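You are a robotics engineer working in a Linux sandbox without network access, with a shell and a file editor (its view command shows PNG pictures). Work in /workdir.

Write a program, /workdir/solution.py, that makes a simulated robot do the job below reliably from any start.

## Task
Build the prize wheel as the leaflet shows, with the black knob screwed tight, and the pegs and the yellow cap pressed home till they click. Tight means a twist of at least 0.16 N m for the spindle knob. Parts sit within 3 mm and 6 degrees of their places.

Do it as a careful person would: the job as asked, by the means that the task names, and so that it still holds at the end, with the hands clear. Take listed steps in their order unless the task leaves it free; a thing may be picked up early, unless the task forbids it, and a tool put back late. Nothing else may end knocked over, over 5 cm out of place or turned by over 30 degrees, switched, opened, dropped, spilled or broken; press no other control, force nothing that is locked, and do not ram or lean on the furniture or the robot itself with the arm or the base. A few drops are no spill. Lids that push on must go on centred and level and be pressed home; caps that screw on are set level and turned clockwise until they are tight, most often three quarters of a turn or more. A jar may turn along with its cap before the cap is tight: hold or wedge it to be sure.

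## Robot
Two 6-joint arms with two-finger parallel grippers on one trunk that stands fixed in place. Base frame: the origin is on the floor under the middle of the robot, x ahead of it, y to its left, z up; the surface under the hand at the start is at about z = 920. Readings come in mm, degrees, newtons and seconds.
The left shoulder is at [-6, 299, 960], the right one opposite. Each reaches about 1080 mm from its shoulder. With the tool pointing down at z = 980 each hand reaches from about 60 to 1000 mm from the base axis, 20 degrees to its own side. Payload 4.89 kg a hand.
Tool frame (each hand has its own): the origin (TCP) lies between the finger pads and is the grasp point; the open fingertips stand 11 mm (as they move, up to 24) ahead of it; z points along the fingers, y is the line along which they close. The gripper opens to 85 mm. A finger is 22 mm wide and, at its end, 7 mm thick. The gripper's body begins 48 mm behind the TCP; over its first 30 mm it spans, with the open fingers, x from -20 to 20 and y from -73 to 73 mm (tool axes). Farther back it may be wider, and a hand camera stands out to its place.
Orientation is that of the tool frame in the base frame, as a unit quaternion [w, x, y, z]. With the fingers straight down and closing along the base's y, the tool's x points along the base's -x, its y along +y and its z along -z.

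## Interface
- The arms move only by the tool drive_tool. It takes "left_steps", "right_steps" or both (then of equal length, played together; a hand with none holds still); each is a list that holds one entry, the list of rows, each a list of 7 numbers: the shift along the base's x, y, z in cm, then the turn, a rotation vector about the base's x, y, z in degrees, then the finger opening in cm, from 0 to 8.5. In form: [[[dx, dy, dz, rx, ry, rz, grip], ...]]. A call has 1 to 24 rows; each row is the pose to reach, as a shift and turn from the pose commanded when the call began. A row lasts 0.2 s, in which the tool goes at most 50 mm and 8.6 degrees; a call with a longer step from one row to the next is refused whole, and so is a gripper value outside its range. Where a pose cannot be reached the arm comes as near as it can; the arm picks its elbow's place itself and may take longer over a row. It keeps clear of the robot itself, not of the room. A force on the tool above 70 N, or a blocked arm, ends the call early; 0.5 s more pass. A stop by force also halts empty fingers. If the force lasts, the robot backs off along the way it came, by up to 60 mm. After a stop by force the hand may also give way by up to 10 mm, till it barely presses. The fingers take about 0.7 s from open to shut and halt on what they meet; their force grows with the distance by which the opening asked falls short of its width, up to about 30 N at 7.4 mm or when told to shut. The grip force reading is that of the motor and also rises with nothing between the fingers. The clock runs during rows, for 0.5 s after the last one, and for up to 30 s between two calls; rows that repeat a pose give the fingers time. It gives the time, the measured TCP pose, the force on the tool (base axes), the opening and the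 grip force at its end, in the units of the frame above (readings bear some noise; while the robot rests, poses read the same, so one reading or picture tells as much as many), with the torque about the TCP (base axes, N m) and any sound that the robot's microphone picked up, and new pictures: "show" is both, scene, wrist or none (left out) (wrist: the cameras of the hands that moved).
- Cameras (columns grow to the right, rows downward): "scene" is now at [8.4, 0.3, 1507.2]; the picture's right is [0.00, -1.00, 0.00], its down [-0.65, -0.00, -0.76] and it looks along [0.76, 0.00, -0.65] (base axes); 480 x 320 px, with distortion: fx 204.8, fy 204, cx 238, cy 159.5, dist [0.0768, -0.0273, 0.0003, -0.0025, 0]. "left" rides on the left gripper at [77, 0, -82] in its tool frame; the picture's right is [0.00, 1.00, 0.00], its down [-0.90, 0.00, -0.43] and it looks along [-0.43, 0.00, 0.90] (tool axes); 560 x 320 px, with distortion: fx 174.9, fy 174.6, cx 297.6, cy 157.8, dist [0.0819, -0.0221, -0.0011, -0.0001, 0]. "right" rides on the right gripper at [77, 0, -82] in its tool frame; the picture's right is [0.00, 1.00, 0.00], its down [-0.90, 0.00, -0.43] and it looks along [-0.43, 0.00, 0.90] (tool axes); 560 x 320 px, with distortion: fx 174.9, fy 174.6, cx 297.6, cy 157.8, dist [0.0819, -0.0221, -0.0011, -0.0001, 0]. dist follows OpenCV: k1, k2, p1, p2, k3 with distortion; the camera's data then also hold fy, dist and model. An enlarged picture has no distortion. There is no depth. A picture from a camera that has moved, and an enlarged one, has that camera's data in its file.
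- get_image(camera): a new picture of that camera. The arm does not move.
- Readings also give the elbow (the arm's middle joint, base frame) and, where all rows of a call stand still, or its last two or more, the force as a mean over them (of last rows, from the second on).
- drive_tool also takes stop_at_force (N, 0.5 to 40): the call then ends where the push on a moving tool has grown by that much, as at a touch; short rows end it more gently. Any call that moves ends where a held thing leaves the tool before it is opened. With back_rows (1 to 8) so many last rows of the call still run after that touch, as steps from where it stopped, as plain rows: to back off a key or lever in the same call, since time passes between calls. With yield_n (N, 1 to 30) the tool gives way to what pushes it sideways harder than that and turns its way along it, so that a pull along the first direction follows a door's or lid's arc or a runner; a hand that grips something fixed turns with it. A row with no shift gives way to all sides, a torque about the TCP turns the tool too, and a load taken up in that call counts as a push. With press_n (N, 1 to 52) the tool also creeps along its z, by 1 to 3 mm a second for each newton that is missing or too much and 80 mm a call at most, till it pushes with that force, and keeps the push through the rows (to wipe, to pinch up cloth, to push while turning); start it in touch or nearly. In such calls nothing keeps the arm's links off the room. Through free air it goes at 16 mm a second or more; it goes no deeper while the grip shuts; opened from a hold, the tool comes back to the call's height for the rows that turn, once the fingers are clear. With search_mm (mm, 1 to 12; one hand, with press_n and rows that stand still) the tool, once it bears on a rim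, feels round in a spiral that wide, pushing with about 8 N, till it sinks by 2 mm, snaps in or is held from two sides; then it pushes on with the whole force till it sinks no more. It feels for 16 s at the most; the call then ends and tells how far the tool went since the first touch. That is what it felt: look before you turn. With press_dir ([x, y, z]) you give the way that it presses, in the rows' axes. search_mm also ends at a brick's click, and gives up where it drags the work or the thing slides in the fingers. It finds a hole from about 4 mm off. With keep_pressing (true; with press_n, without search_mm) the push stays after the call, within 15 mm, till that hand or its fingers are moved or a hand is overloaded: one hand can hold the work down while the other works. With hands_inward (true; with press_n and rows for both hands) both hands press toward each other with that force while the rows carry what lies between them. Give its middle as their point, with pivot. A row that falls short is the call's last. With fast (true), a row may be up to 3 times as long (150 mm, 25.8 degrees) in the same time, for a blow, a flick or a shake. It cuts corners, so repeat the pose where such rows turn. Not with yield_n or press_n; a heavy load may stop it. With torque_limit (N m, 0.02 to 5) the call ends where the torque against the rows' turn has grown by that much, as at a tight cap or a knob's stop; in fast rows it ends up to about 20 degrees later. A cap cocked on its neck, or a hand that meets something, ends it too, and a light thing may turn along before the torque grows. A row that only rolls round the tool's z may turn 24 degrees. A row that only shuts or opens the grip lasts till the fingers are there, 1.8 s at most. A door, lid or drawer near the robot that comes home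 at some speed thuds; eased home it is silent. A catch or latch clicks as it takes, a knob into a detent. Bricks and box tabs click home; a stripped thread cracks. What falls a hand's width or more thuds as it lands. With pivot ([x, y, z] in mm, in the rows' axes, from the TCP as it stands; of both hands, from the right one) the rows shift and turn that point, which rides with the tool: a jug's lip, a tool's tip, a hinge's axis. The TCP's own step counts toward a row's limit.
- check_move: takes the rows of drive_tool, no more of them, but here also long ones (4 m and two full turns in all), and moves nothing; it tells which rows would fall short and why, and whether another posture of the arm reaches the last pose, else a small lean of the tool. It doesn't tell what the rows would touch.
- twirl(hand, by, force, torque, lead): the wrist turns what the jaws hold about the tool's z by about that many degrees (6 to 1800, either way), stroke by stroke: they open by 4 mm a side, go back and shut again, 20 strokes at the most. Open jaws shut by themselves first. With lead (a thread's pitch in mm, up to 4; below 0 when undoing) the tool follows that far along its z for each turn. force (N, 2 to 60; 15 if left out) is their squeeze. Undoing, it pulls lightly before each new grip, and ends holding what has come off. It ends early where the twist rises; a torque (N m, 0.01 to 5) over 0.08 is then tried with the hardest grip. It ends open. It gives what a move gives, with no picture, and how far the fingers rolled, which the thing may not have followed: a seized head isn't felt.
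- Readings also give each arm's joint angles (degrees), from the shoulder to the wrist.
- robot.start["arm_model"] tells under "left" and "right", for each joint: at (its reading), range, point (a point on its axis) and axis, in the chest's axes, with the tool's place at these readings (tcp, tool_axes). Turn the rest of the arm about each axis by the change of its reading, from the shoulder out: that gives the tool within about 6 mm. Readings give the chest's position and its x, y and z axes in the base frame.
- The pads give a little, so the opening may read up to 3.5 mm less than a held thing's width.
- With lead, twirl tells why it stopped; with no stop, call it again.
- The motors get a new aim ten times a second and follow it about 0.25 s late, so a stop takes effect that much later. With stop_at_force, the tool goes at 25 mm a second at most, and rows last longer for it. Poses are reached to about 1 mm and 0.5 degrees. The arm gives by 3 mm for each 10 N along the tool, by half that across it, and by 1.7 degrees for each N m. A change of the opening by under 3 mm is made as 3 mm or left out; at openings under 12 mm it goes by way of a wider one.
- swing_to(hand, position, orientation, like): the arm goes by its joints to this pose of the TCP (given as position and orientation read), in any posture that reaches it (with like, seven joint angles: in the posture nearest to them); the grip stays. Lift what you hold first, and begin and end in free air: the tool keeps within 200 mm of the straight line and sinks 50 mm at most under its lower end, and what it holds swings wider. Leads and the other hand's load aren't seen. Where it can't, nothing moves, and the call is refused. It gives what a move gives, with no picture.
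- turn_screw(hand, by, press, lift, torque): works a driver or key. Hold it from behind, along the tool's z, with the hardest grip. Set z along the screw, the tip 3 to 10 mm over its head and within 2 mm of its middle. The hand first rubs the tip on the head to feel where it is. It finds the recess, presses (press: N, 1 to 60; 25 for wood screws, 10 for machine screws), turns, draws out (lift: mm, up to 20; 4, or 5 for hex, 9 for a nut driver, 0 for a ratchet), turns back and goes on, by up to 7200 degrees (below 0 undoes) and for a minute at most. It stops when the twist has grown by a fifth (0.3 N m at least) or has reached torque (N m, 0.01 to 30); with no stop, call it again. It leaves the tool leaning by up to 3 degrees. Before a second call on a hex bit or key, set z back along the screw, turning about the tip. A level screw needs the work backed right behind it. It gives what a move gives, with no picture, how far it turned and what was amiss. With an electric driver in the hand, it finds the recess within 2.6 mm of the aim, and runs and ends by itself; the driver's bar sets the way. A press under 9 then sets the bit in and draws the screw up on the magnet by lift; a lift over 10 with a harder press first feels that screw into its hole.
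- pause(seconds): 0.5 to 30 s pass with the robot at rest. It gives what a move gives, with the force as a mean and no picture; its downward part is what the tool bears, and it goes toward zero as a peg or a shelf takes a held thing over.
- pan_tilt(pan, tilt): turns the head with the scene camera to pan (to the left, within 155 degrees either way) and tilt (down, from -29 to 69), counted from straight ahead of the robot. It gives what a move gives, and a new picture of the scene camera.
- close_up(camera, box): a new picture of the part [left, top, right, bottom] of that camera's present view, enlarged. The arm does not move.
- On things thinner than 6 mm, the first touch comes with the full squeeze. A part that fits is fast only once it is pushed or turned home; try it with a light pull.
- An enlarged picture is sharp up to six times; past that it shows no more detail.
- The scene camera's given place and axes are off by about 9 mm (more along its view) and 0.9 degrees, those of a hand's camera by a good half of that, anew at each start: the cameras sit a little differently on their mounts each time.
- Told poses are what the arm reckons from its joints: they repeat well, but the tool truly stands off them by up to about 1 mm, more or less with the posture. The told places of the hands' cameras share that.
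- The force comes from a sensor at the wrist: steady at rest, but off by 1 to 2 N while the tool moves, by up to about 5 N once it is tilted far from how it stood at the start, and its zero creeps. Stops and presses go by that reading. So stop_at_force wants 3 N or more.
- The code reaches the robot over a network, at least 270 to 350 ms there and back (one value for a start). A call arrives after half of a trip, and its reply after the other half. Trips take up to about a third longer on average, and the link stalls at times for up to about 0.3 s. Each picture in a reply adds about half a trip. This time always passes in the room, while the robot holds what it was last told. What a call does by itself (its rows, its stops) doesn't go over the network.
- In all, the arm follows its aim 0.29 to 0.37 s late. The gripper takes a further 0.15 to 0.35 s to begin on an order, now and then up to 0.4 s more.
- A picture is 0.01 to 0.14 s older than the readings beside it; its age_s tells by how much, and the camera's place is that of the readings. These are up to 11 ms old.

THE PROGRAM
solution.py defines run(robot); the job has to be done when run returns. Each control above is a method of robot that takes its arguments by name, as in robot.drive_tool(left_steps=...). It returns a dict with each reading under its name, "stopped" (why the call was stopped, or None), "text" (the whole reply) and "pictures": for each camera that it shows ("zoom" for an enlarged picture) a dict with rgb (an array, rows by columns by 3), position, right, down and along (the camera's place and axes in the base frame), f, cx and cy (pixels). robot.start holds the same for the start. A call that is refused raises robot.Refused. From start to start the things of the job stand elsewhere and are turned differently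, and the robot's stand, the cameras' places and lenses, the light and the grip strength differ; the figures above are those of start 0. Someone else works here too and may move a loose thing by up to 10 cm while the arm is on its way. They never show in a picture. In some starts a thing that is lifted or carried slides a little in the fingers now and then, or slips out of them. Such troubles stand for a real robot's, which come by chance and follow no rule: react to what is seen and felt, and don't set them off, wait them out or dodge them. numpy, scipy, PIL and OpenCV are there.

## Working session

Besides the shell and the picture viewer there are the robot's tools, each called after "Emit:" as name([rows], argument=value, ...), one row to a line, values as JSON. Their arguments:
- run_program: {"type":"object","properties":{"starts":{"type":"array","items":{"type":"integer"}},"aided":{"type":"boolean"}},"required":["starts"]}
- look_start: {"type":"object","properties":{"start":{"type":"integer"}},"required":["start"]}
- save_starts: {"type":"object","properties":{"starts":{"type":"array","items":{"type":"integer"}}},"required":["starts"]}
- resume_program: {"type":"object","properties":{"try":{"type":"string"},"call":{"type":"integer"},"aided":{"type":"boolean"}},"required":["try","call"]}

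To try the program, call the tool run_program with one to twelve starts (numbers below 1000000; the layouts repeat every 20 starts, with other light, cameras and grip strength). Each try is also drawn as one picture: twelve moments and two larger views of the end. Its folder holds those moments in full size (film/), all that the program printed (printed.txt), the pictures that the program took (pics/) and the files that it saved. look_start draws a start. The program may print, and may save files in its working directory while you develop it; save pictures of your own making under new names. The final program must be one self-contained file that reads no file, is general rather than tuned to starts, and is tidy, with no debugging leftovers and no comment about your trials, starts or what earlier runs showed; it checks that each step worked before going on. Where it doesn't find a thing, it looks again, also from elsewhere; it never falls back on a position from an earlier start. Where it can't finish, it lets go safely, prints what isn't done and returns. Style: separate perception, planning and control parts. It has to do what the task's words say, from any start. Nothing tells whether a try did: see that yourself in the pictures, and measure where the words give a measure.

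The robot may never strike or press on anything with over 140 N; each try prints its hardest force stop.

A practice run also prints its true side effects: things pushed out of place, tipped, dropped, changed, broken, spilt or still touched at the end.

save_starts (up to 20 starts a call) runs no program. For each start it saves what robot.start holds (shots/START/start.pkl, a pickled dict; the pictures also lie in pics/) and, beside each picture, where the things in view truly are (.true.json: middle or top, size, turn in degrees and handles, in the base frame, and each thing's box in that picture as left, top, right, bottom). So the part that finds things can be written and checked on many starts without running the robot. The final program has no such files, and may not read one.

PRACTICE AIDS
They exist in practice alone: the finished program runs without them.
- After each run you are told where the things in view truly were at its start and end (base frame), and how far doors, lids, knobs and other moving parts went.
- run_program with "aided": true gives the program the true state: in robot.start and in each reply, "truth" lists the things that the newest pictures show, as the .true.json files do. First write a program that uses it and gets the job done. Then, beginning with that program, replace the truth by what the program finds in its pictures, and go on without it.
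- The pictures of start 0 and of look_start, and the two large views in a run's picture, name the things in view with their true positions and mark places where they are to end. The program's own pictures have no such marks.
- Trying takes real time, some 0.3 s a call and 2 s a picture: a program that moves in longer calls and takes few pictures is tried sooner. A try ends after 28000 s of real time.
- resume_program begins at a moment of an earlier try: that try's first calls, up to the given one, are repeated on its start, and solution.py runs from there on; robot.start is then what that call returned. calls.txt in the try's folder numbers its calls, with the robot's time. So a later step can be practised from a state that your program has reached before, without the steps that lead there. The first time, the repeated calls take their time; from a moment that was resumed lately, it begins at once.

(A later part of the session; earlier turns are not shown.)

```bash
        return thing, grip

    def look_at(self, thing):
        """Takes the hand to where its camera has a close view of a part, past the plinth."""
        reach, distance = self.arm.reach, 210 if thing.kind is WHEEL else 145
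        poses = [vantage(reach, self.arm.camera, thing.centre, distance, yaw, aim=(-0.45, 0))
                 for yaw in (0, 45, -45, 90, -90, 135, -135)]
        self.travel(clearest_view(self.world, thing, self.arm.camera, poses, len(self.failed)), OPEN)

    def take(self, step, thing, grip):
        """Closes the fingers on a measured part; returns the grip, which may be a better one."""
        arm, world, kind = self.arm, self.world, step.kind
        hand = grip.hand(thing, world.ground(thing))
        if not (grip.direct and stands(thing)
                and crowding(hand, grip.opening, world.obstacles(thing)) < 3):
            grip = self.plan(step, thing, [arm.side])
            if not grip:
                self.failed.append(Grip(arm.side, 0, 0, OPEN, False))
                raise Setback(f"the {kind.name} is out of reach or hemmed in")
            hand = grip.hand(thing, world.ground(thing))
        self.failed.append(grip)
        lowest = hand.place(gripper_points(round(grip.opening)))[:, 2].min()
        self.travel(hand.shifted((thing.points[:, 2].max() + 6 - lowest) * Z), grip.opening)
        if arm.move(hand, step=5.0, stop_at_force=5.0):
            if arm.pose.p[2] > hand.p[2] + 2.5:
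                self.lift_clear()
                raise Setback(f"the fingers met something on the way to the {kind.name}")
            arm.move(arm.aim.shifted(0.8 * Z + GIVE * arm.force[2] * Z))
        arm.set_opening(0.0)
        world.loose.remove(thing)
        if abs(arm.width - kind.width) > 4.5:
            self.let_go()
            raise Setback(f"the fingers have missed the {kind.name}")
        self.failed.pop()
        self.holding = Thing(kind, between_pads(kind, arm.pose.inverse() @ thing.pose))
        self.held_width, self.held_at = arm.width, arm.pose.p
        return grip

    def measure_held(self, view):
        """Notes where the held part sits in the fingers; returns whether it has slid in them."""
        arm, held = self.arm, self.holding
        match = fit_held(view, held.kind, arm.pose, held.pose)
        pose, pads = arm.pose.inverse() @ match.pose, pad_middle(held.kind.width)
        change = pose @ held.pose.inverse()
        if match.support > 0.45:
            held.pose = pose
        return match.support < 0.25 or (match.support > 0.45 and (
            np.linalg.norm(change.place(pads) - pads) > 2.5 or change.lean > 8))

    def set_down(self):
        """Stands the held part on a free spot of the board."""
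        arm, world, held = self.arm, self.world, self.holding
        self.measure_held(arm.look(arm.pose.place(held.points), 8))
        _, hand = plan_rest(world, arm.reach, held, arm.aim.p)
        if not hand:
            raise Setback(f"there is no room for the {held.kind.name}")
        self.travel(hand.shifted(14 * Z))
        self.lower(22, step=2.0)
        arm.unload()
        pose = arm.pose @ held.pose
        thing = Thing(held.kind, pose)
        if pose.lean < 20:
            thing = Thing(held.kind, Pose.upright([*pose.p[:2], world.level], pose.yaw), set_down=True)
        world.strays.add(held.kind)
        world.add(thing)
        self.let_go()

    def fetch(self, step):
        """Takes up a part for the step in a grip that will do to seat it."""
        for _ in range(4):
            grip = self.take(step, *self.approach(step))
            self.lift(24)
            if grip.direct:
                return
            self.set_down()
        raise Setback(f"the {step.kind.name} won't stand")

    def follow_up(self, step):
        """Looks where a part was lost. If that rests on its own place, grips it and returns that."""
        arm, world = self.arm, self.world
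        spot, self.lost_at = self.lost_at, None
        arm.move(arm.reach.drawn_in(arm.aim.shifted(100 * Z)))
        self.look_from(seat_pose(world, step).p + step.kind.height * Z, 200, aim=(-0.45, 0))
        self.inspect()
        seat = seat_pose(world, step)
        view = arm.look(around(seat.p + step.depth / 2 * Z, step.kind.shape.hull.max() + 5), 15)
        pose = fit_on_seat(view, step, seat, world.bodies())
        if not pose:
            self.survey(spot)
            return None
        thing = Thing(step.kind, Pose.upright(pose.p, pose.yaw))
        world.add(thing)
        self.lost_at = spot
        if not self.take(step, thing, Grip(arm.side, 0, 0, OPEN, False)).direct:
            raise Setback(f"the {step.kind.name} has to be taken anew")
        self.lost_at = None
        return Pose([*pose.p[:2], seat.p[2]], thing.pose.R)


class Builder(Fetcher):
    """Puts the parts in their places."""

    def __init__(self, robot):
        super().__init__(robot)
        self.regrips = 0            # in the present step

    def aim(self, step):
        """Holds the part over its place and measures both; returns the pose to seat it in."""
        arm, world, held = self.arm, self.world, self.holding
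        cost, spin = plan_spin(world, step, arm.reach, held.pose)
        if cost == np.inf:
            raise Setback(f"the hand can't bring the {step.kind.name} to its place")
        seat, carrier = seat_pose(world, step, spin), world.part(step.carrier)
        entry = seat.shifted(step.depth * Z)
        rise = peek_rise(step, entry, held.pose.local(arm.camera.p))
        self.travel(arm.reach.drawn_in(entry.shifted(rise * Z) @ held.pose.inverse()))
        view = arm.look(np.vstack([arm.pose.place(held.points), around(entry.p, 6)]), 4)
        if self.measure_held(view) and self.regrips < 2:
            raise Setback(f"the {step.kind.name} has slid in the fingers")
        blockers = [*world.bodies(carrier), (step.kind.shape, arm.pose @ held.pose)]
        match = fit_entry(view, carrier, step, blockers)
        if match.support < 0.45:
            return seat
        if carrier.kind is WHEEL:
            world.shift(carrier, Pose(carrier.pose.p, match.pose.R))
        return seat.shifted(match.pose.place(step.seat + step.depth * Z) - entry.p)

    def gap(self, seat):
        """How far the held part is above its seat."""
        return (self.arm.pose @ self.holding.pose).p[2] - seat.p[2]

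    def slide_on(self, step, seat):
        """Lowers a loosely fitting part to its seat, feeling for the way where it catches."""
        self.lower(self.gap(seat) - step.depth + 5, step=2.0)
        for _ in range(4):
            if self.gap(seat) < step.depth - 3.5:
                self.lower(self.gap(seat) + 4, step=4.0)
            before = self.gap(seat)
            if before < 1.5:
                return True
            self.push(9.0)
            if self.gap(seat) > before - 2:
                if self.gap(seat) < 4.5:
                    return True
                self.push(10.0, search_mm=3.0)
            self.arm.unload()
        return self.gap(seat) < 4.5

    def click_in(self, step, seat):
        """Sets a part in its hole or on its pin and presses on it; returns whether it went in."""
        self.lower(self.gap(seat) - step.depth + 8, step=1.5)
        self.push(14.0)
        wheel_gives = 2.3 * (step.carrier is WHEEL)
        if not self.arm.clicked and self.gap(seat) > step.depth - 2 - wheel_gives:
            return False
        for force in (19.0, 24.0, 30.0, 38.0):
            if not self.arm.clicked:
                self.push(force)
        return True

    def press_home(self, thing):
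        """Presses on a part's top with the shut fingers until it clicks."""
        arm, top = self.arm, thing.pose.place(thing.kind.height * Z)
        hands = [Pose(top + fingertip(0) * Z, hand_rotation(yaw)) for yaw in range(0, 360, 15)]
        _, hand = cheapest([(strain(arm.reach, hand, 30), hand) for hand in hands],
                           lambda hand: crowding(hand, 0, self.world.bodies(thing)))
        self.travel(hand.shifted(16 * Z), 0.0)
        arm.tare()
        self.lower(18, step=2.0)
        for force in (24.0, 32.0, 42.0, 52.0):
            if not arm.clicked:
                self.push(force)
        arm.unload()
        home = arm.clicked or arm.pose.p[2] < hand.p[2] + 0.8
        self.lift_clear()
        return home

    def screw_on(self, step, seat):
        """Sets the knob on the thread and turns it clockwise, stroke by stroke, until it is tight."""
        arm = self.arm
        self.lower(self.gap(seat) - step.depth + 9, step=2.0)
        self.push(6.0)
        if self.gap(seat) > step.depth - 2.5:
            self.push(8.0, search_mm=2.5)
        if self.gap(seat) > step.depth - 2.5:
            return False
        for _ in range(14):
            swing = min(arm.reach.posture(arm.aim).roll + arm.reach.roll_limit - 22, 300)
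            stopped = arm.roll(-swing, -PITCH * swing / 360, torque_limit=0.12)
            if stopped and self.gap(seat) < 3 and self.tighten():
                return True
            self.regrip(arm.reach.roll_limit - 8)
        return False

    def regrip(self, roll):
        """Takes the knob anew, with the arm's last joint at that angle."""
        arm = self.arm
        arm.set_opening(KNOB.width + 10)
        arm.roll(roll - arm.reach.posture(arm.aim).roll)
        arm.set_opening(0.0)
        self.check_hold()

    def tighten(self):
        """Twists the knob slowly; returns whether it bears a twist that counts as tight."""
        arm = self.arm
        self.regrip(40)
        free, twists = arm.moment[2], [0.0]
        for _ in range(5):
            arm.roll(-30, row=2.0, torque_limit=max(TIGHT + 0.02 - twists[-1], 0.1))
            twists.append(abs(arm.moment[2] - free))
            if twists[-1] > TIGHT - 0.02:
                return True
        return np.mean(twists[-3:]) > TIGHT - 0.06

    def insert(self, step, seat=None):
        """Seats the held part; seat is given where that already rests on its place."""
        arm, kind = self.arm, step.kind
        way = self.screw_on if kind is KNOB else self.click_in if step.clicks else self.slide_on
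        for _ in range(3):
            if not seat:
                seat = self.aim(step)
                arm.move(seat.shifted((step.depth + 3) * Z) @ self.holding.pose.inverse(), step=15.0)
                arm.tare()
            if way(step, seat):
                return seat
            self.lift(step.depth + 13 - self.gap(seat))
            seat = None
        raise Setback(f"the {kind.name} won't go in")

    def square_wheel(self, seat):
        """Turns the wheel by the held peg to stand as in the leaflet; returns the peg's pose."""
        arm, world = self.arm, self.world
        wheel, plinth = world.part(WHEEL), world.built[0]
        start = wheel.pose.local(seat.p)
        by = np.clip(wrap(plinth.pose.yaw - wheel.pose.yaw), -15, 15)
        world.shift(wheel, Pose.upright(wheel.pose.p, wheel.pose.yaw + by))
        goal, now = wheel.pose.place(start), (arm.pose @ self.holding.pose).p
        arm.move(arm.aim.shifted((goal - now) * [1, 1, 0] + 1.5 * Z), step=2.0)
        return Pose(goal, seat.R)

    def finish(self, step, seat):
        """Lets go of the seated part, and checks that it is home."""
        arm, world, kind = self.arm, self.world, step.kind
        arm.unload()
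        if step.carrier is WHEEL:
            seat = self.square_wheel(seat)
        self.let_go()
        carrier = world.part(step.carrier)
        yaw = seat.yaw if kind is WHEEL else carrier.pose.yaw
        thing = Thing(kind, Pose.upright(seat.p, yaw), carrier=carrier)
        home = not step.clicks or arm.clicked or self.press_home(thing)
        world.built.append(thing)
        view = self.inspect()
        match = refine(view, *thing.body, TURNING if kind.period else ON_LEVEL,
                       world.bodies(thing), reach=3)
        if not home or match.support < 0.4 or level_distance(match.pose.p, thing.pose.p) > 4:
            world.built.remove(thing)
            world.strays.add(kind)
            self.lost_at = np.r_[seat.p[:2], world.level]
            raise Setback(f"the {kind.name} is not home")

    def mount(self, step):
        """One go at a step, from wherever the last go has ended."""
        if self.holding:
            self.regrips += 1
            self.lift(step.depth + 13 - self.gap(seat_pose(self.world, step)))
            self.set_down()
        seat = None if self.lost_at is None else self.follow_up(step)
        if not seat:
            self.fetch(step)
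        self.finish(step, self.insert(step, seat))

    def build(self):
        persist(self.find_kit, goes=3)
        for step in STEPS:
            self.failed, self.regrips = [], 0
            for arm in self.arms.values():
                arm.clicked = False
            persist(self.mount, step, goes=9)
        self.park()

    def stand_back(self):
        """Puts down what is held, and takes the hand away."""
        with suppress(Setback):
            if self.holding:
                self.lift(24)
                self.set_down()
        with suppress(Setback):
            if not self.holding:
                self.park()


def persist(action, *arguments, goes):
    for _ in range(goes - 1):
        try:
            return action(*arguments)
        except Setback as setback:
            print(f"Setback: {setback}.")
    return action(*arguments)


def run(robot):
    builder = Builder(robot)
    try:
        builder.build()
        print("The prize wheel is built.")
    except Exception as trouble:
        left = STEPS[max(len(builder.world.built) - 1, 0):]
        print(f"Stopped: {trouble}. Not done:", ", ".join(step.kind.name for step in left) or "parking")
        builder.stand_back()
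E
python - <<'E'
def sub(f,a,b,n=1):
    s=open(f).read(); assert a in s,(f,a); open(f,'w').write(s.replace(a,b,n))
sub('src/00_head.py','from dataclasses import','from collections import Counter\nfrom contextlib import suppress\nfrom dataclasses import')
f='src/60_arm.py'
sub(f,'''MOST_ROWS = 24
''','''MOST_ROWS = 24


class Setback(Exception):
    """Something went wrong that another go may mend."""
''')
sub(f,'''            self.reply = self.robot.drive_tool(**{self.side + "_steps": [rows]}, **options)
            self.aim, self.opening = part[-1]
            self.clicked |= any(word in str(self.reply.get("heard", "")) for word in ("snap", "click"))
            self.follow(options)
            if self.reply["stopped"]:
                return self.reply["stopped"]
        return None

    def follow(self, options):
        """Keeps aim equal to the pose that the robot counts the next rows from."""
''','''            if self.send(rows, *part[-1], options):
                return self.reply["stopped"]
        return None

    def send(self, rows, goal, opening, options):
        """One call of the robot; returns why it was stopped, or None."""
        try:
            self.reply = self.robot.drive_tool(**{self.side + "_steps": [rows]}, **options)
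        except self.robot.Refused as refusal:
            raise Setback(f"a move was refused ({refusal})") from refusal
        self.aim, self.opening = goal, opening
        self.clicked |= any(word in str(self.reply.get("heard")) for word in ("snap", "click"))
        self.follow(options)
        return self.reply["stopped"]

    def follow(self, options):
        """Keeps aim equal to the pose that the robot counts the next rows from."""
''')
sub(f,'''        self.reply = self.robot.drive_tool(**{self.side + "_steps": [rows]}, **options)
        self.aim = self.aim.turned(angle * Z, self.aim.p).shifted(rise * Z)
        self.follow(options)
        return self.reply["stopped"]
''','''        goal = self.aim.turned(angle * Z, self.aim.p).shifted(rise * Z)
        return self.send(rows, goal, self.opening, options)
''')
sub(f,'''    def tare(self):''','''    @property
    def let_slip(self):
        return "left the tool" in str(self.reply.get("stopped"))

    def tare(self):''')
sub('src/55_plan.py','''def peek_rise(''','''def clearest_view(world, thing, camera, hands, skip=0):
    """Of some hand poses, one that has room and whose camera sees most of a part.

    skip: how many of the best to pass over.
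    """
    def merit(hand):
        eye = (hand @ camera).p
        rays = thing.points[::4, None] + np.linspace(0.05, 1, 25)[:, None] * (eye - thing.points[::4, None])
        gaps = np.min([shape.distance(pose.local(rays)) for shape, pose in world.bodies(thing)], 0)
        return round((gaps.min(1) > -0.5).mean(), 1)

    raised = [next((hand.shifted(rise * Z) for rise in range(0, 80, 10)
                    if room(hand.shifted(rise * Z), 85, world.obstacles()) > 8), None) for hand in hands]
    ranked = sorted(filter(None, raised), key=merit, reverse=True) or [hands[0].shifted(80 * Z)]
    return ranked[skip % len(ranked)]


def peek_rise(''')
E
python - <<'E'
def sub(f,a,b,n=1):
    s=open(f).read(); assert a in s,(f,a); open(f,'w').write(s.replace(a,b,n))
f='/workdir/dev/logger.py'
sub(f,"by!='explain_patch'","by not in('explain_laid_out','fit_fallen','see_parts')")
sub(f,"'%s(%d,%d,%d)%.2f'%(t.kind.name[:5],*t.pose.p,t.score)","'%s(%d,%d,%d)l%d/%.2f'%(t.kind.name[:5],*t.centre,t.pose.lean,t.score)")
sub(f,"_sinit=Setback","""_traced(Finder,'measure',lambda a,r:(a[1].kind.name,a[1].centre.round(1),'lean',round(a[1].pose.lean),round(heading(a[1].pose.R[:,2]))))
_traced(Fetcher,'measure_held',lambda a,r:r)
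_traced(None,'plan_rest',lambda a,r:(round(r[0],1),r[1] and r[1].p.round(),r[1] and r[1].R[:,2].round(2)))
_traced(None,'fit_on_seat',lambda a,r:r and (r.p-a[2].p).round(1))
_build=Builder.build
def _b(self):
    global BUILDER
    BUILDER=self
    try: _build(self)
    except Setback: raise
    except Exception: print(_tb.format_exc()); raise
Builder.build=_b
_sinit=Setback""")
E
cd /workdir && ./mk.sh && cat > dev/t12.py <<'E'
import glob,pickle,time
exec(''.join(open(f).read() for f in sorted(glob.glob('/workdir/src/*.py'))))
np.set_printoptions(suppress=True,legacy='1.25')
st,log,notes=pickle.load(open('/workdir/runs/021_start0/log2.pkl','rb'))
reaches={s:Reach(st['arm_model'][s],np.array(st['chest position'])) for s in ('left','right')}
K={k.name:k for k in (PLINTH,WHEEL)+SMALL_PARTS}
print({k.name:len(k.spine) for k in K.values()})
n=[n for n in notes if n['by']=='dropped'][4]
w=World(); w.level=n['level']; b=n['board']; P=Pose(b[0],b[1]); w.board=(P@Pose.upright(0*Z,180*(P.R[:,1]@P.p<0)),b[2],b[3])
w.built=[Thing(K[a],Pose(p,R)) for a,p,R in n['built']]; w.holders=[Thing(K[a],Pose(p,R)) for a,p,R in n['holders']]
S=w.built[0].pose.p
for kind,at,lean,hd,g in [(PEG,(40,-100),90,0,0),(PEG,(40,-100),90,90,0),(PEG,(40,-100),90,180,0),(PEG,(30,-40),90,30,42),(PEG,(-200,40),90,30,-20),(POST,(160,-60),90,10,0),(POST,(160,-60),90,170,0),(CAP,(100,-110),90,40,0),(CAP,(100,-110),180,0,0),(KNOB,(100,-110),180,0,0),(KNOB,(20,-45),0,0,42),(PLATE,(20,45),0,0,42),(PLATE,(100,145),15,50,0),(BEARING,(100,145),90,50,0),(ARROW,(130,-120),37,50,0),(ARROW,(130,-120),0,50,0)]:
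    R=turn(hd*Z)@turn(lean*Y); pose=Pose(S+[*at,0]-R@kind.middle,R); pose=pose.shifted((w.level+g-pose.place(kind.shape.hull)[:,2].min())*Z)
    th=Thing(kind,pose); w.loose=[th]; step=next(s for s in STEPS if s.kind is kind)
    if step.carrier is POST and not w.part(POST): w.built.append(Thing(POST,w.built[0].pose@Pose(SOCKET_X*X+12*Z)))
    t0=time.time(); c,grip=plan_grip(w,step,th,reaches,lambda g:0); t1=time.time()
    out=[kind.name,at,lean,hd,'g',round(w.ground(th)-w.level),round(c,1),grip and (grip.side[0],grip.yaw,grip.tilt,grip.opening,grip.direct),'%.1fs'%(t1-t0)]
    if grip:
        hand=grip.hand(th,w.ground(th)); held=Thing(kind,between_pads(kind,hand.inverse()@pose)); w.loose=[]
        c,r=plan_rest(w,reaches[grip.side],held,hand.p)
        out+=['bite',bite(th,hand),'f',hand.R[:,2].round(2),'rest',round(c,1),r and ((r@held.pose).p-S).round(),r and round((r@held.pose).lean),r and round(r.place(gripper_points(round(kind.width)))[:,2].min()-w.level,1),'%.1fs'%(time.time()-t1)]
    print(*out)
E
python dev/t12.py
```

```text
2280 solution.py
{'plinth': 0, 'wheel': 18, 'bearing': 20, 'hub plate': 8, 'knob': 18, 'peg': 21, 'post': 59, 'arrow': 10, 'cap': 14}
peg (40, -100) 90 0 g 0 inf None 0.0s
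peg (40, -100) 90 90 g 0 inf None 0.1s
peg (40, -100) 90 180 g 0 inf None 0.1s
peg (30, -40) 90 30 g 42 inf None 0.0s
peg (-200, 40) 90 30 g -20 15.9 ('r', 0, 40, 27.0, False) 0.1s bite 10 f [-0.66 -0.38 -0.64] rest 5.6 [-49. 129.   0.] 0 2.0 2.3s
post (160, -60) 90 10 g 0 inf None 0.0s
post (160, -60) 90 170 g 0 20.7 ('r', 180, -60, 26.0, False) 0.0s bite 11 f [ 0.49 -0.09 -0.87] rest 5.1 [  71. -131.    0.] 0 25.0 1.1s
cap (100, -110) 90 40 g 0 inf None 0.0s
cap (100, -110) 180 0 g 0 13.9 ('r', 345, -150, 32.0, False) 0.3s bite 13 f [ 0.48  0.13 -0.87] rest inf None None None 0.8s
knob (100, -110) 180 0 g 0 14.1 ('r', 330, -150, 46.0, False) 0.3s bite 18 f [ 0.43  0.25 -0.87] rest inf None None None 0.6s
knob (20, -45) 0 0 g 42 5.9 ('r', 330, 0, 46.0, True) 0.3s bite 12 f [ 0.  0. -1.] rest 5.3 [  91. -151.    0.] 0 6.0 3.0s
hub plate (20, 45) 0 0 g 42 8.2 ('r', 30, 0, 58.0, True) 2.0s bite 6 f [ 0.  0. -1.] rest 5.2 [-29. 149.  -0.] 0 1.2 2.3s
hub plate (100, 145) 15 50 g 0 12.7 ('l', 0, 10, 58.0, False) 0.7s bite 8 f [-0.06 -0.07 -1.  ] rest 4.6 [ 91. 149.  -0.] 0 -4.4 2.1s
bearing (100, 145) 90 50 g 0 17.9 ('l', 180, -50, 44.0, False) 0.1s bite 17 f [-0.41 -0.49 -0.77] rest 4.9 [ 91. 149.  -0.] 0 1.6 1.3s
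arrow (130, -120) 37 50 g 0 14.2 ('r', 0, 30, 38.0, False) 0.1s bite 6 f [-0.08 -0.09 -0.99] rest 5.3 [ 147. -171.    0.] 0 1.5 0.9s
arrow (130, -120) 0 50 g 0 6.6 ('r', 0, 0, 38.0, True) 0.1s bite 8 f [ 0.  0. -1.] rest 5.3 [ 147. -171.    0.] 0 1.5 0.9s<string>:1315: RuntimeWarning: invalid value encountered in arcsin
```

```bash
cd /workdir; wc -l src/*.py; cat src/00_head.py src/10_shapes.py src/15_kit.py
```

```text
    93 src/00_head.py
   114 src/10_shapes.py
   123 src/15_kit.py
   207 src/20_fit.py
   363 src/30_find.py
   186 src/40_world.py
    83 src/50_reach.py
   260 src/55_plan.py
   155 src/60_arm.py
   620 src/70_job.py
  2204 total
"""Builds the prize wheel in the leaflet's order.

Parts of this file: geometry, the kit's shapes, perception, planning, control, the job.
Lengths are in mm and angles in degrees, in the robot's base frame unless said otherwise.
"""
from collections import Counter
from contextlib import suppress
from dataclasses import dataclass, field
from functools import cached_property, lru_cache
from itertools import product

import cv2
import numpy as np
from scipy.optimize import least_squares
from scipy.spatial.transform import Rotation


# ======================================================================================
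# Geometry
# ======================================================================================

X, Y, Z = np.eye(3)


def turn(vector):
    """Rotation matrix of a rotation vector in degrees."""
    return Rotation.from_rotvec(np.array(vector, float), degrees=True).as_matrix()


def turn_vector(matrix):
    return Rotation.from_matrix(matrix).as_rotvec(degrees=True)


def tipping(axis):
    """The least rotation that takes z to an axis."""
    normal = np.cross(Z, axis)
    angle = np.degrees(np.arctan2(np.linalg.norm(normal), axis[2]))
    return turn(angle * unit(normal + 1e-12 * Y))


def unit(vector):
    return vector / np.linalg.norm(vector, axis=-1, keepdims=True)


def wrap(angle, period=360.0):
    return (angle + period / 2) % period - period / 2


def heading(vector):
    return np.degrees(np.arctan2(vector[1], vector[0]))


def level_distance(a, b):
    return float(np.hypot(a[0] - b[0], a[1] - b[1]))


class Pose:
    """A rigid placement: position p and rotation matrix R."""

    def __init__(self, p=(0, 0, 0), R=None):
        self.p = np.array(p, float)
        self.R = np.eye(3) if R is None else R

    @classmethod
    def upright(cls, p, yaw=0.0):
        return cls(p, turn(yaw * Z))

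    def __matmul__(self, other):
        return Pose(self.place(other.p), self.R @ other.R)

    def inverse(self):
        return Pose(-self.R.T @ self.p, self.R.T)

    def place(self, points):
        return np.asarray(points, float) @ self.R.T + self.p

    def local(self, points):
        return (np.asarray(points, float) - self.p) @ self.R

    def shifted(self, by):
        return Pose(self.p + by, self.R)

    def turned(self, vector, about):
        R = turn(vector)
        return Pose(about + R @ (self.p - about), R @ self.R)

    @property
    def yaw(self):
        return heading(self.R[:, 0])

    @property
    def lean(self):
        return float(np.degrees(np.arccos(np.clip(self.R[2, 2], -1, 1))))


# ======================================================================================
# Shapes
# ======================================================================================

def circle(centre, radius, spacing):
    """Points and tangents of a level circle."""
    angles = np.linspace(0, 2 * np.pi, int(np.clip(2 * np.pi * radius / spacing, 16, 90)),
                         endpoint=False)
    radial = np.stack([np.cos(angles), np.sin(angles), 0 * angles], 1)
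    return centre + radius * radial, np.cross(Z, radial)


def segment(a, b, spacing):
    """Points and tangents of a straight edge, short of its ends."""
    count = int(np.clip(np.linalg.norm(b - a) / spacing, 2, 30))
    steps = (np.arange(count)[:, None] + 1) / (count + 1)
    return a + steps * (b - a), np.tile(unit(b - a), (count, 1))


def rectangle(half_x, half_y, x=0.0, y=0.0):
    return [(x - half_x, y - half_y), (x + half_x, y - half_y),
            (x + half_x, y + half_y), (x - half_x, y + half_y)]


class Round:
    """A solid of revolution about z. Profile: (radius, height, shows as an edge)."""

    def __init__(self, profile):
        self.radii, self.heights, self.sharp = np.array(profile, float).T
        self.hull = np.vstack([circle(height * Z, radius, 5)[0]
                               for radius, height in zip(self.radii, self.heights)])

    def distance(self, points):
        height = points[..., 2]
        radial = np.hypot(points[..., 0], points[..., 1])
        radial = radial - np.interp(height, self.heights, self.radii)
        return combine(radial, np.maximum(self.heights[0] - height, height - self.heights[-1]))

    def edges(self, eye, spacing):
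        rings = zip(self.radii, self.heights, self.sharp)
        found = [circle(height * Z, radius, spacing) for radius, height, sharp in rings if sharp]
        away, bearing = np.hypot(eye[0], eye[1]), np.arctan2(eye[1], eye[0])
        for r0, r1, z0, z1 in zip(self.radii, self.radii[1:], self.heights, self.heights[1:]):
            cosine = (r0 + (r1 - r0) / (z1 - z0) * (eye[2] - z0)) / max(away, 1e-6)
            if abs(cosine) < 0.95 and z1 - z0 > 2.5:
                for angle in bearing + np.arccos(cosine) * np.array([1, -1]):
                    out = np.array([np.cos(angle), np.sin(angle), 0])
                    found.append(segment(r0 * out + z0 * Z, r1 * out + z1 * Z, spacing))
        return found


class Block:
    """A prism along z over a convex, anticlockwise outline."""

    def __init__(self, outline, low, high, foot=True):
        self.corners = np.array([(x, y, 0) for x, y in outline], float)
        self.low, self.high, self.foot = low, high, foot
        self.normals = np.cross(unit(np.roll(self.corners, -1, 0) - self.corners), Z)
        self.offsets = (self.normals * self.corners).sum(1)
        self.hull = np.vstack([self.corners + low * Z, self.corners + high * Z])

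    def distance(self, points):
        height = points[..., 2]
        return combine((points @ self.normals.T - self.offsets).max(-1),
                       np.maximum(self.low - height, height - self.high))

    def edges(self, eye, spacing):
        found = []
        for a, b in zip(self.corners, np.roll(self.corners, -1, 0)):
            found.append(segment(a + self.high * Z, b + self.high * Z, spacing))
            found.append(segment(a + self.low * Z, a + self.high * Z, spacing))
            if self.foot:
                found.append(segment(a + self.low * Z, b + self.low * Z, spacing))
        return found


def combine(sideways, upward):
    """Signed distance of a prism from those of its wall and of its faces."""
    outside = np.hypot(np.maximum(sideways, 0), np.maximum(upward, 0))
    return outside + np.minimum(np.maximum(sideways, upward), 0)


@dataclass
class Shape:
    """Solids, with rings (centre, radius) and lines (from, to) that show on their faces."""
    solids: list
    rings: list = field(default_factory=list)
    lines: list = field(default_factory=list)
    spacing: float = 1.5

    def __add__(self, other):
        return Shape(self.solids + other.solids, self.rings + other.rings,
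                     self.lines + other.lines, self.spacing)

    @cached_property
    def hull(self):
        return np.vstack([solid.hull for solid in self.solids])

    def distance(self, points):
        return np.min([solid.distance(points) for solid in self.solids], 0)

    def edges(self, eye):
        found = [edge for solid in self.solids for edge in solid.edges(eye, self.spacing)]
        found += [circle(np.array(c, float), r, self.spacing) for c, r in self.rings]
        found += [segment(np.array(a, float), np.array(b, float), self.spacing)
                  for a, b in self.lines]
        return np.vstack([p for p, _ in found]), np.vstack([t for _, t in found])


def square_mouth(half, height, x=0.0):
    corners = [(*corner, height) for corner in rectangle(half, half, x)]
    return list(zip(corners, corners[1:] + corners[:1]))


# ======================================================================================
# The kit and the leaflet's steps
# ======================================================================================

@dataclass(eq=False)
class Kind:
    """A kind of part. Its frame has the origin in the middle of its foot and z up, as built."""
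    name: str
    shape: Shape
    colour: str
    width: float = 0.0          # between the fingers
    tip: float = 0.0            # how far above its foot the fingers end
    grip_x: float = 0.0         # where along its x they hold it
    flats: float = 0.0          # turn from one pair of flats to the next (0: round)
    period: float = 0.0         # turn after which it fits its seat again (0: any)
    holder: Shape = None        # what it is laid out in
    raised: float = 0.0         # how far that holder lifts it off the board
    two_sided: bool = False     # whether it is the same either way up

    @cached_property
    def height(self):
        return self.shape.hull[:, 2].max()

    @cached_property
    def middle(self):
        return self.shape.hull.mean(0) * [1, 1, 0] + self.height / 2 * Z

    @cached_property
    def spine(self):
        """Points 1 mm apart, midway between the lines along which the pads can touch it."""
        points = self.grip_x * X + np.arange(0.5, self.height)[:, None] * Z
        return points[np.abs(self.shape.distance(points + self.width / 2 * Y)) < 0.3]


SOCKET_X = 102.0
PEG_HOLES = [turn((30 + 60 * k) * Z) @ (68 * X) + 10 * Z for k in range(6)]

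PLINTH = Kind("plinth", Shape(
    [Block(rectangle(88.8, 59.8, 29), 0, 11.8, foot=False), Round([(5, 12, 1), (5, 69, 1)]),
     Round([(4, 69, 0), (4, 80, 0), (3, 81, 1)]), Block(rectangle(11.2, 11.2, SOCKET_X), 12, 34)],
    lines=square_mouth(6.3, 34, SOCKET_X), spacing=2), "black", period=360,
    holder=Shape([Block(rectangle(100, 71, 29), 0, 9)]))
BEARING = Kind("bearing", Shape([Round([(15, 0.4, 1), (15, 19.6, 1)])], rings=[(0 * Z, 5.6), (20 * Z, 5.6)]),
               "yellow", width=30, tip=4, two_sided=True)
WHEEL = Kind("wheel", Shape(
    [Round([(80, 0, 0), (80, 9.7, 1)]), Round([(19, 10, 1), (19, 27.5, 1)])],
    rings=[(27.6 * Z, 5.25), (10 * Z, 76.8)] + [(hole, 3.6) for hole in PEG_HOLES],
    lines=[Pose.upright(10 * Z, heading(hole)).place([(22, side, 0), (64, side, 0)])
           for hole in PEG_HOLES for side in (-0.45, 0.45)], spacing=4),
    "blue", width=38, tip=13, period=360)
PLATE = Kind("hub plate", Shape([Round([(22, 0.4, 1), (22, 7.6, 1)])], rings=[(8 * Z, 5.6)]),
             "green", width=44, tip=-4, holder=Shape([Round([(10, 0, 0), (10, 8, 0)])]),
             raised=8, two_sided=True)
KNOB = Kind("knob", Shape([Round([(16, 0, 1), (16, 18, 1), (13, 21, 0), (5, 23, 0)])], rings=[(0 * Z, 4.2)]),
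            "black", width=32, tip=6)
PEG = Kind("peg", Shape([Round([(3.5, 0, 1), (3.5, 9, 0)]),
                         Round([(6.5, 9, 1), (6.5, 30, 1), (4.5, 32, 1)])], spacing=1),
           "grey", width=13, tip=14, holder=Shape([Round([(10, 0, 1), (10, 9, 1)])]))
POST = Kind("post", Shape([Block(rectangle(6, 6), 0, 59), Block(rectangle(4, 4), 59, 69.5),
                           Round([(3.3, 69.5, 0), (3.3, 78.5, 1), (2.2, 80, 1)])], spacing=1),
            "grey", width=12, tip=36, flats=90, period=90,
            holder=Shape([Block(rectangle(11, 11), 0, 18)]))
ARROW = Kind("arrow", Shape([Block([(-50, 0), (-28, -12), (12, -12), (12, 12), (-28, 12)], 0, 10)],
                            lines=square_mouth(4.5, 10)),
             "red", width=24, tip=1.5, grip_x=-8, flats=180, period=360, raised=8,
             holder=Shape([Block(rectangle(3, 20, x), 0, 8) for x in (-28, -8)]), two_sided=True)
CAP = Kind("cap", Shape([Round([(9, 0, 1), (9, 10.5, 1), (9, 14, 1), (5, 17, 0)])], rings=[(0 * Z, 3.7)], spacing=1),
           "yellow", width=18, tip=3.5)
SMALL_PARTS = (BEARING, PLATE, KNOB, PEG, POST, ARROW, CAP)


@dataclass(eq=False)
class Step:
    kind: Kind
    carrier: Kind               # the part it goes on or into
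    seat: np.ndarray            # its place in the carrier's frame
    depth: float                # how far above that place it first meets the carrier
    clicks: bool = False


STEPS = [Step(BEARING, PLINTH, 12 * Z, 69),
         Step(WHEEL, PLINTH, 32 * Z, 49),
         Step(PLATE, PLINTH, 60 * Z, 21),
         Step(KNOB, PLINTH, 69.3 * Z, 11.7),
         *[Step(PEG, WHEEL, hole - 9 * Z, 9, clicks=True) for hole in PEG_HOLES],
         Step(POST, PLINTH, SOCKET_X * X + 12 * Z, 22),
         Step(ARROW, POST, 59 * Z, 21),
         Step(CAP, POST, 70 * Z, 10, clicks=True)]


def in_kit(kind):
    return sum(step.kind is kind for step in STEPS)


def fingertip(opening):
    """How far the fingertips stand ahead of the TCP."""
    return 24.0 - 0.93 * (57.15 - np.sqrt(57.15 ** 2 - (opening / 2 - 5) ** 2))


def pad_middle(opening):
    """The middle of the square at the pads' end, in the tool frame."""
    return (fingertip(opening) - 11) * Z


def gripper_boxes(opening):
    """The gripper as boxes (x range, y range, z range) in the tool frame."""
    tip, gap = fingertip(opening), opening / 2
    finger = [((-11, 11), (gap, gap + 7), (tip - 38, tip)),
              ((-8, 8), (gap + 7, gap + 14), (tip - 38, tip - 7)),
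              ((-19, 19), (gap, gap + 34), (tip - 62, tip - 39)),
              ((-19, 19), (gap, 73), (-95, tip - 62))]
    mirrored = [(x, (-y[1], -y[0]), z) for x, y, z in finger]
    body = [((-20, 20), (-30, 30), (-95, -48)), ((-54, -30), (-20, 20), (-120, -76)),
            ((62, 100), (-22, 22), (-112, -76)), ((-40, 40), (-40, 40), (-290, -100))]
    return finger + mirrored + body


def gripper_shape(opening):
    """The gripper, as it hides things from its own camera."""
    return Shape([Block([(x[0], y[0]), (x[1], y[0]), (x[1], y[1]), (x[0], y[1])], *z)
                  for x, y, z in gripper_boxes(opening)[:9]])
```

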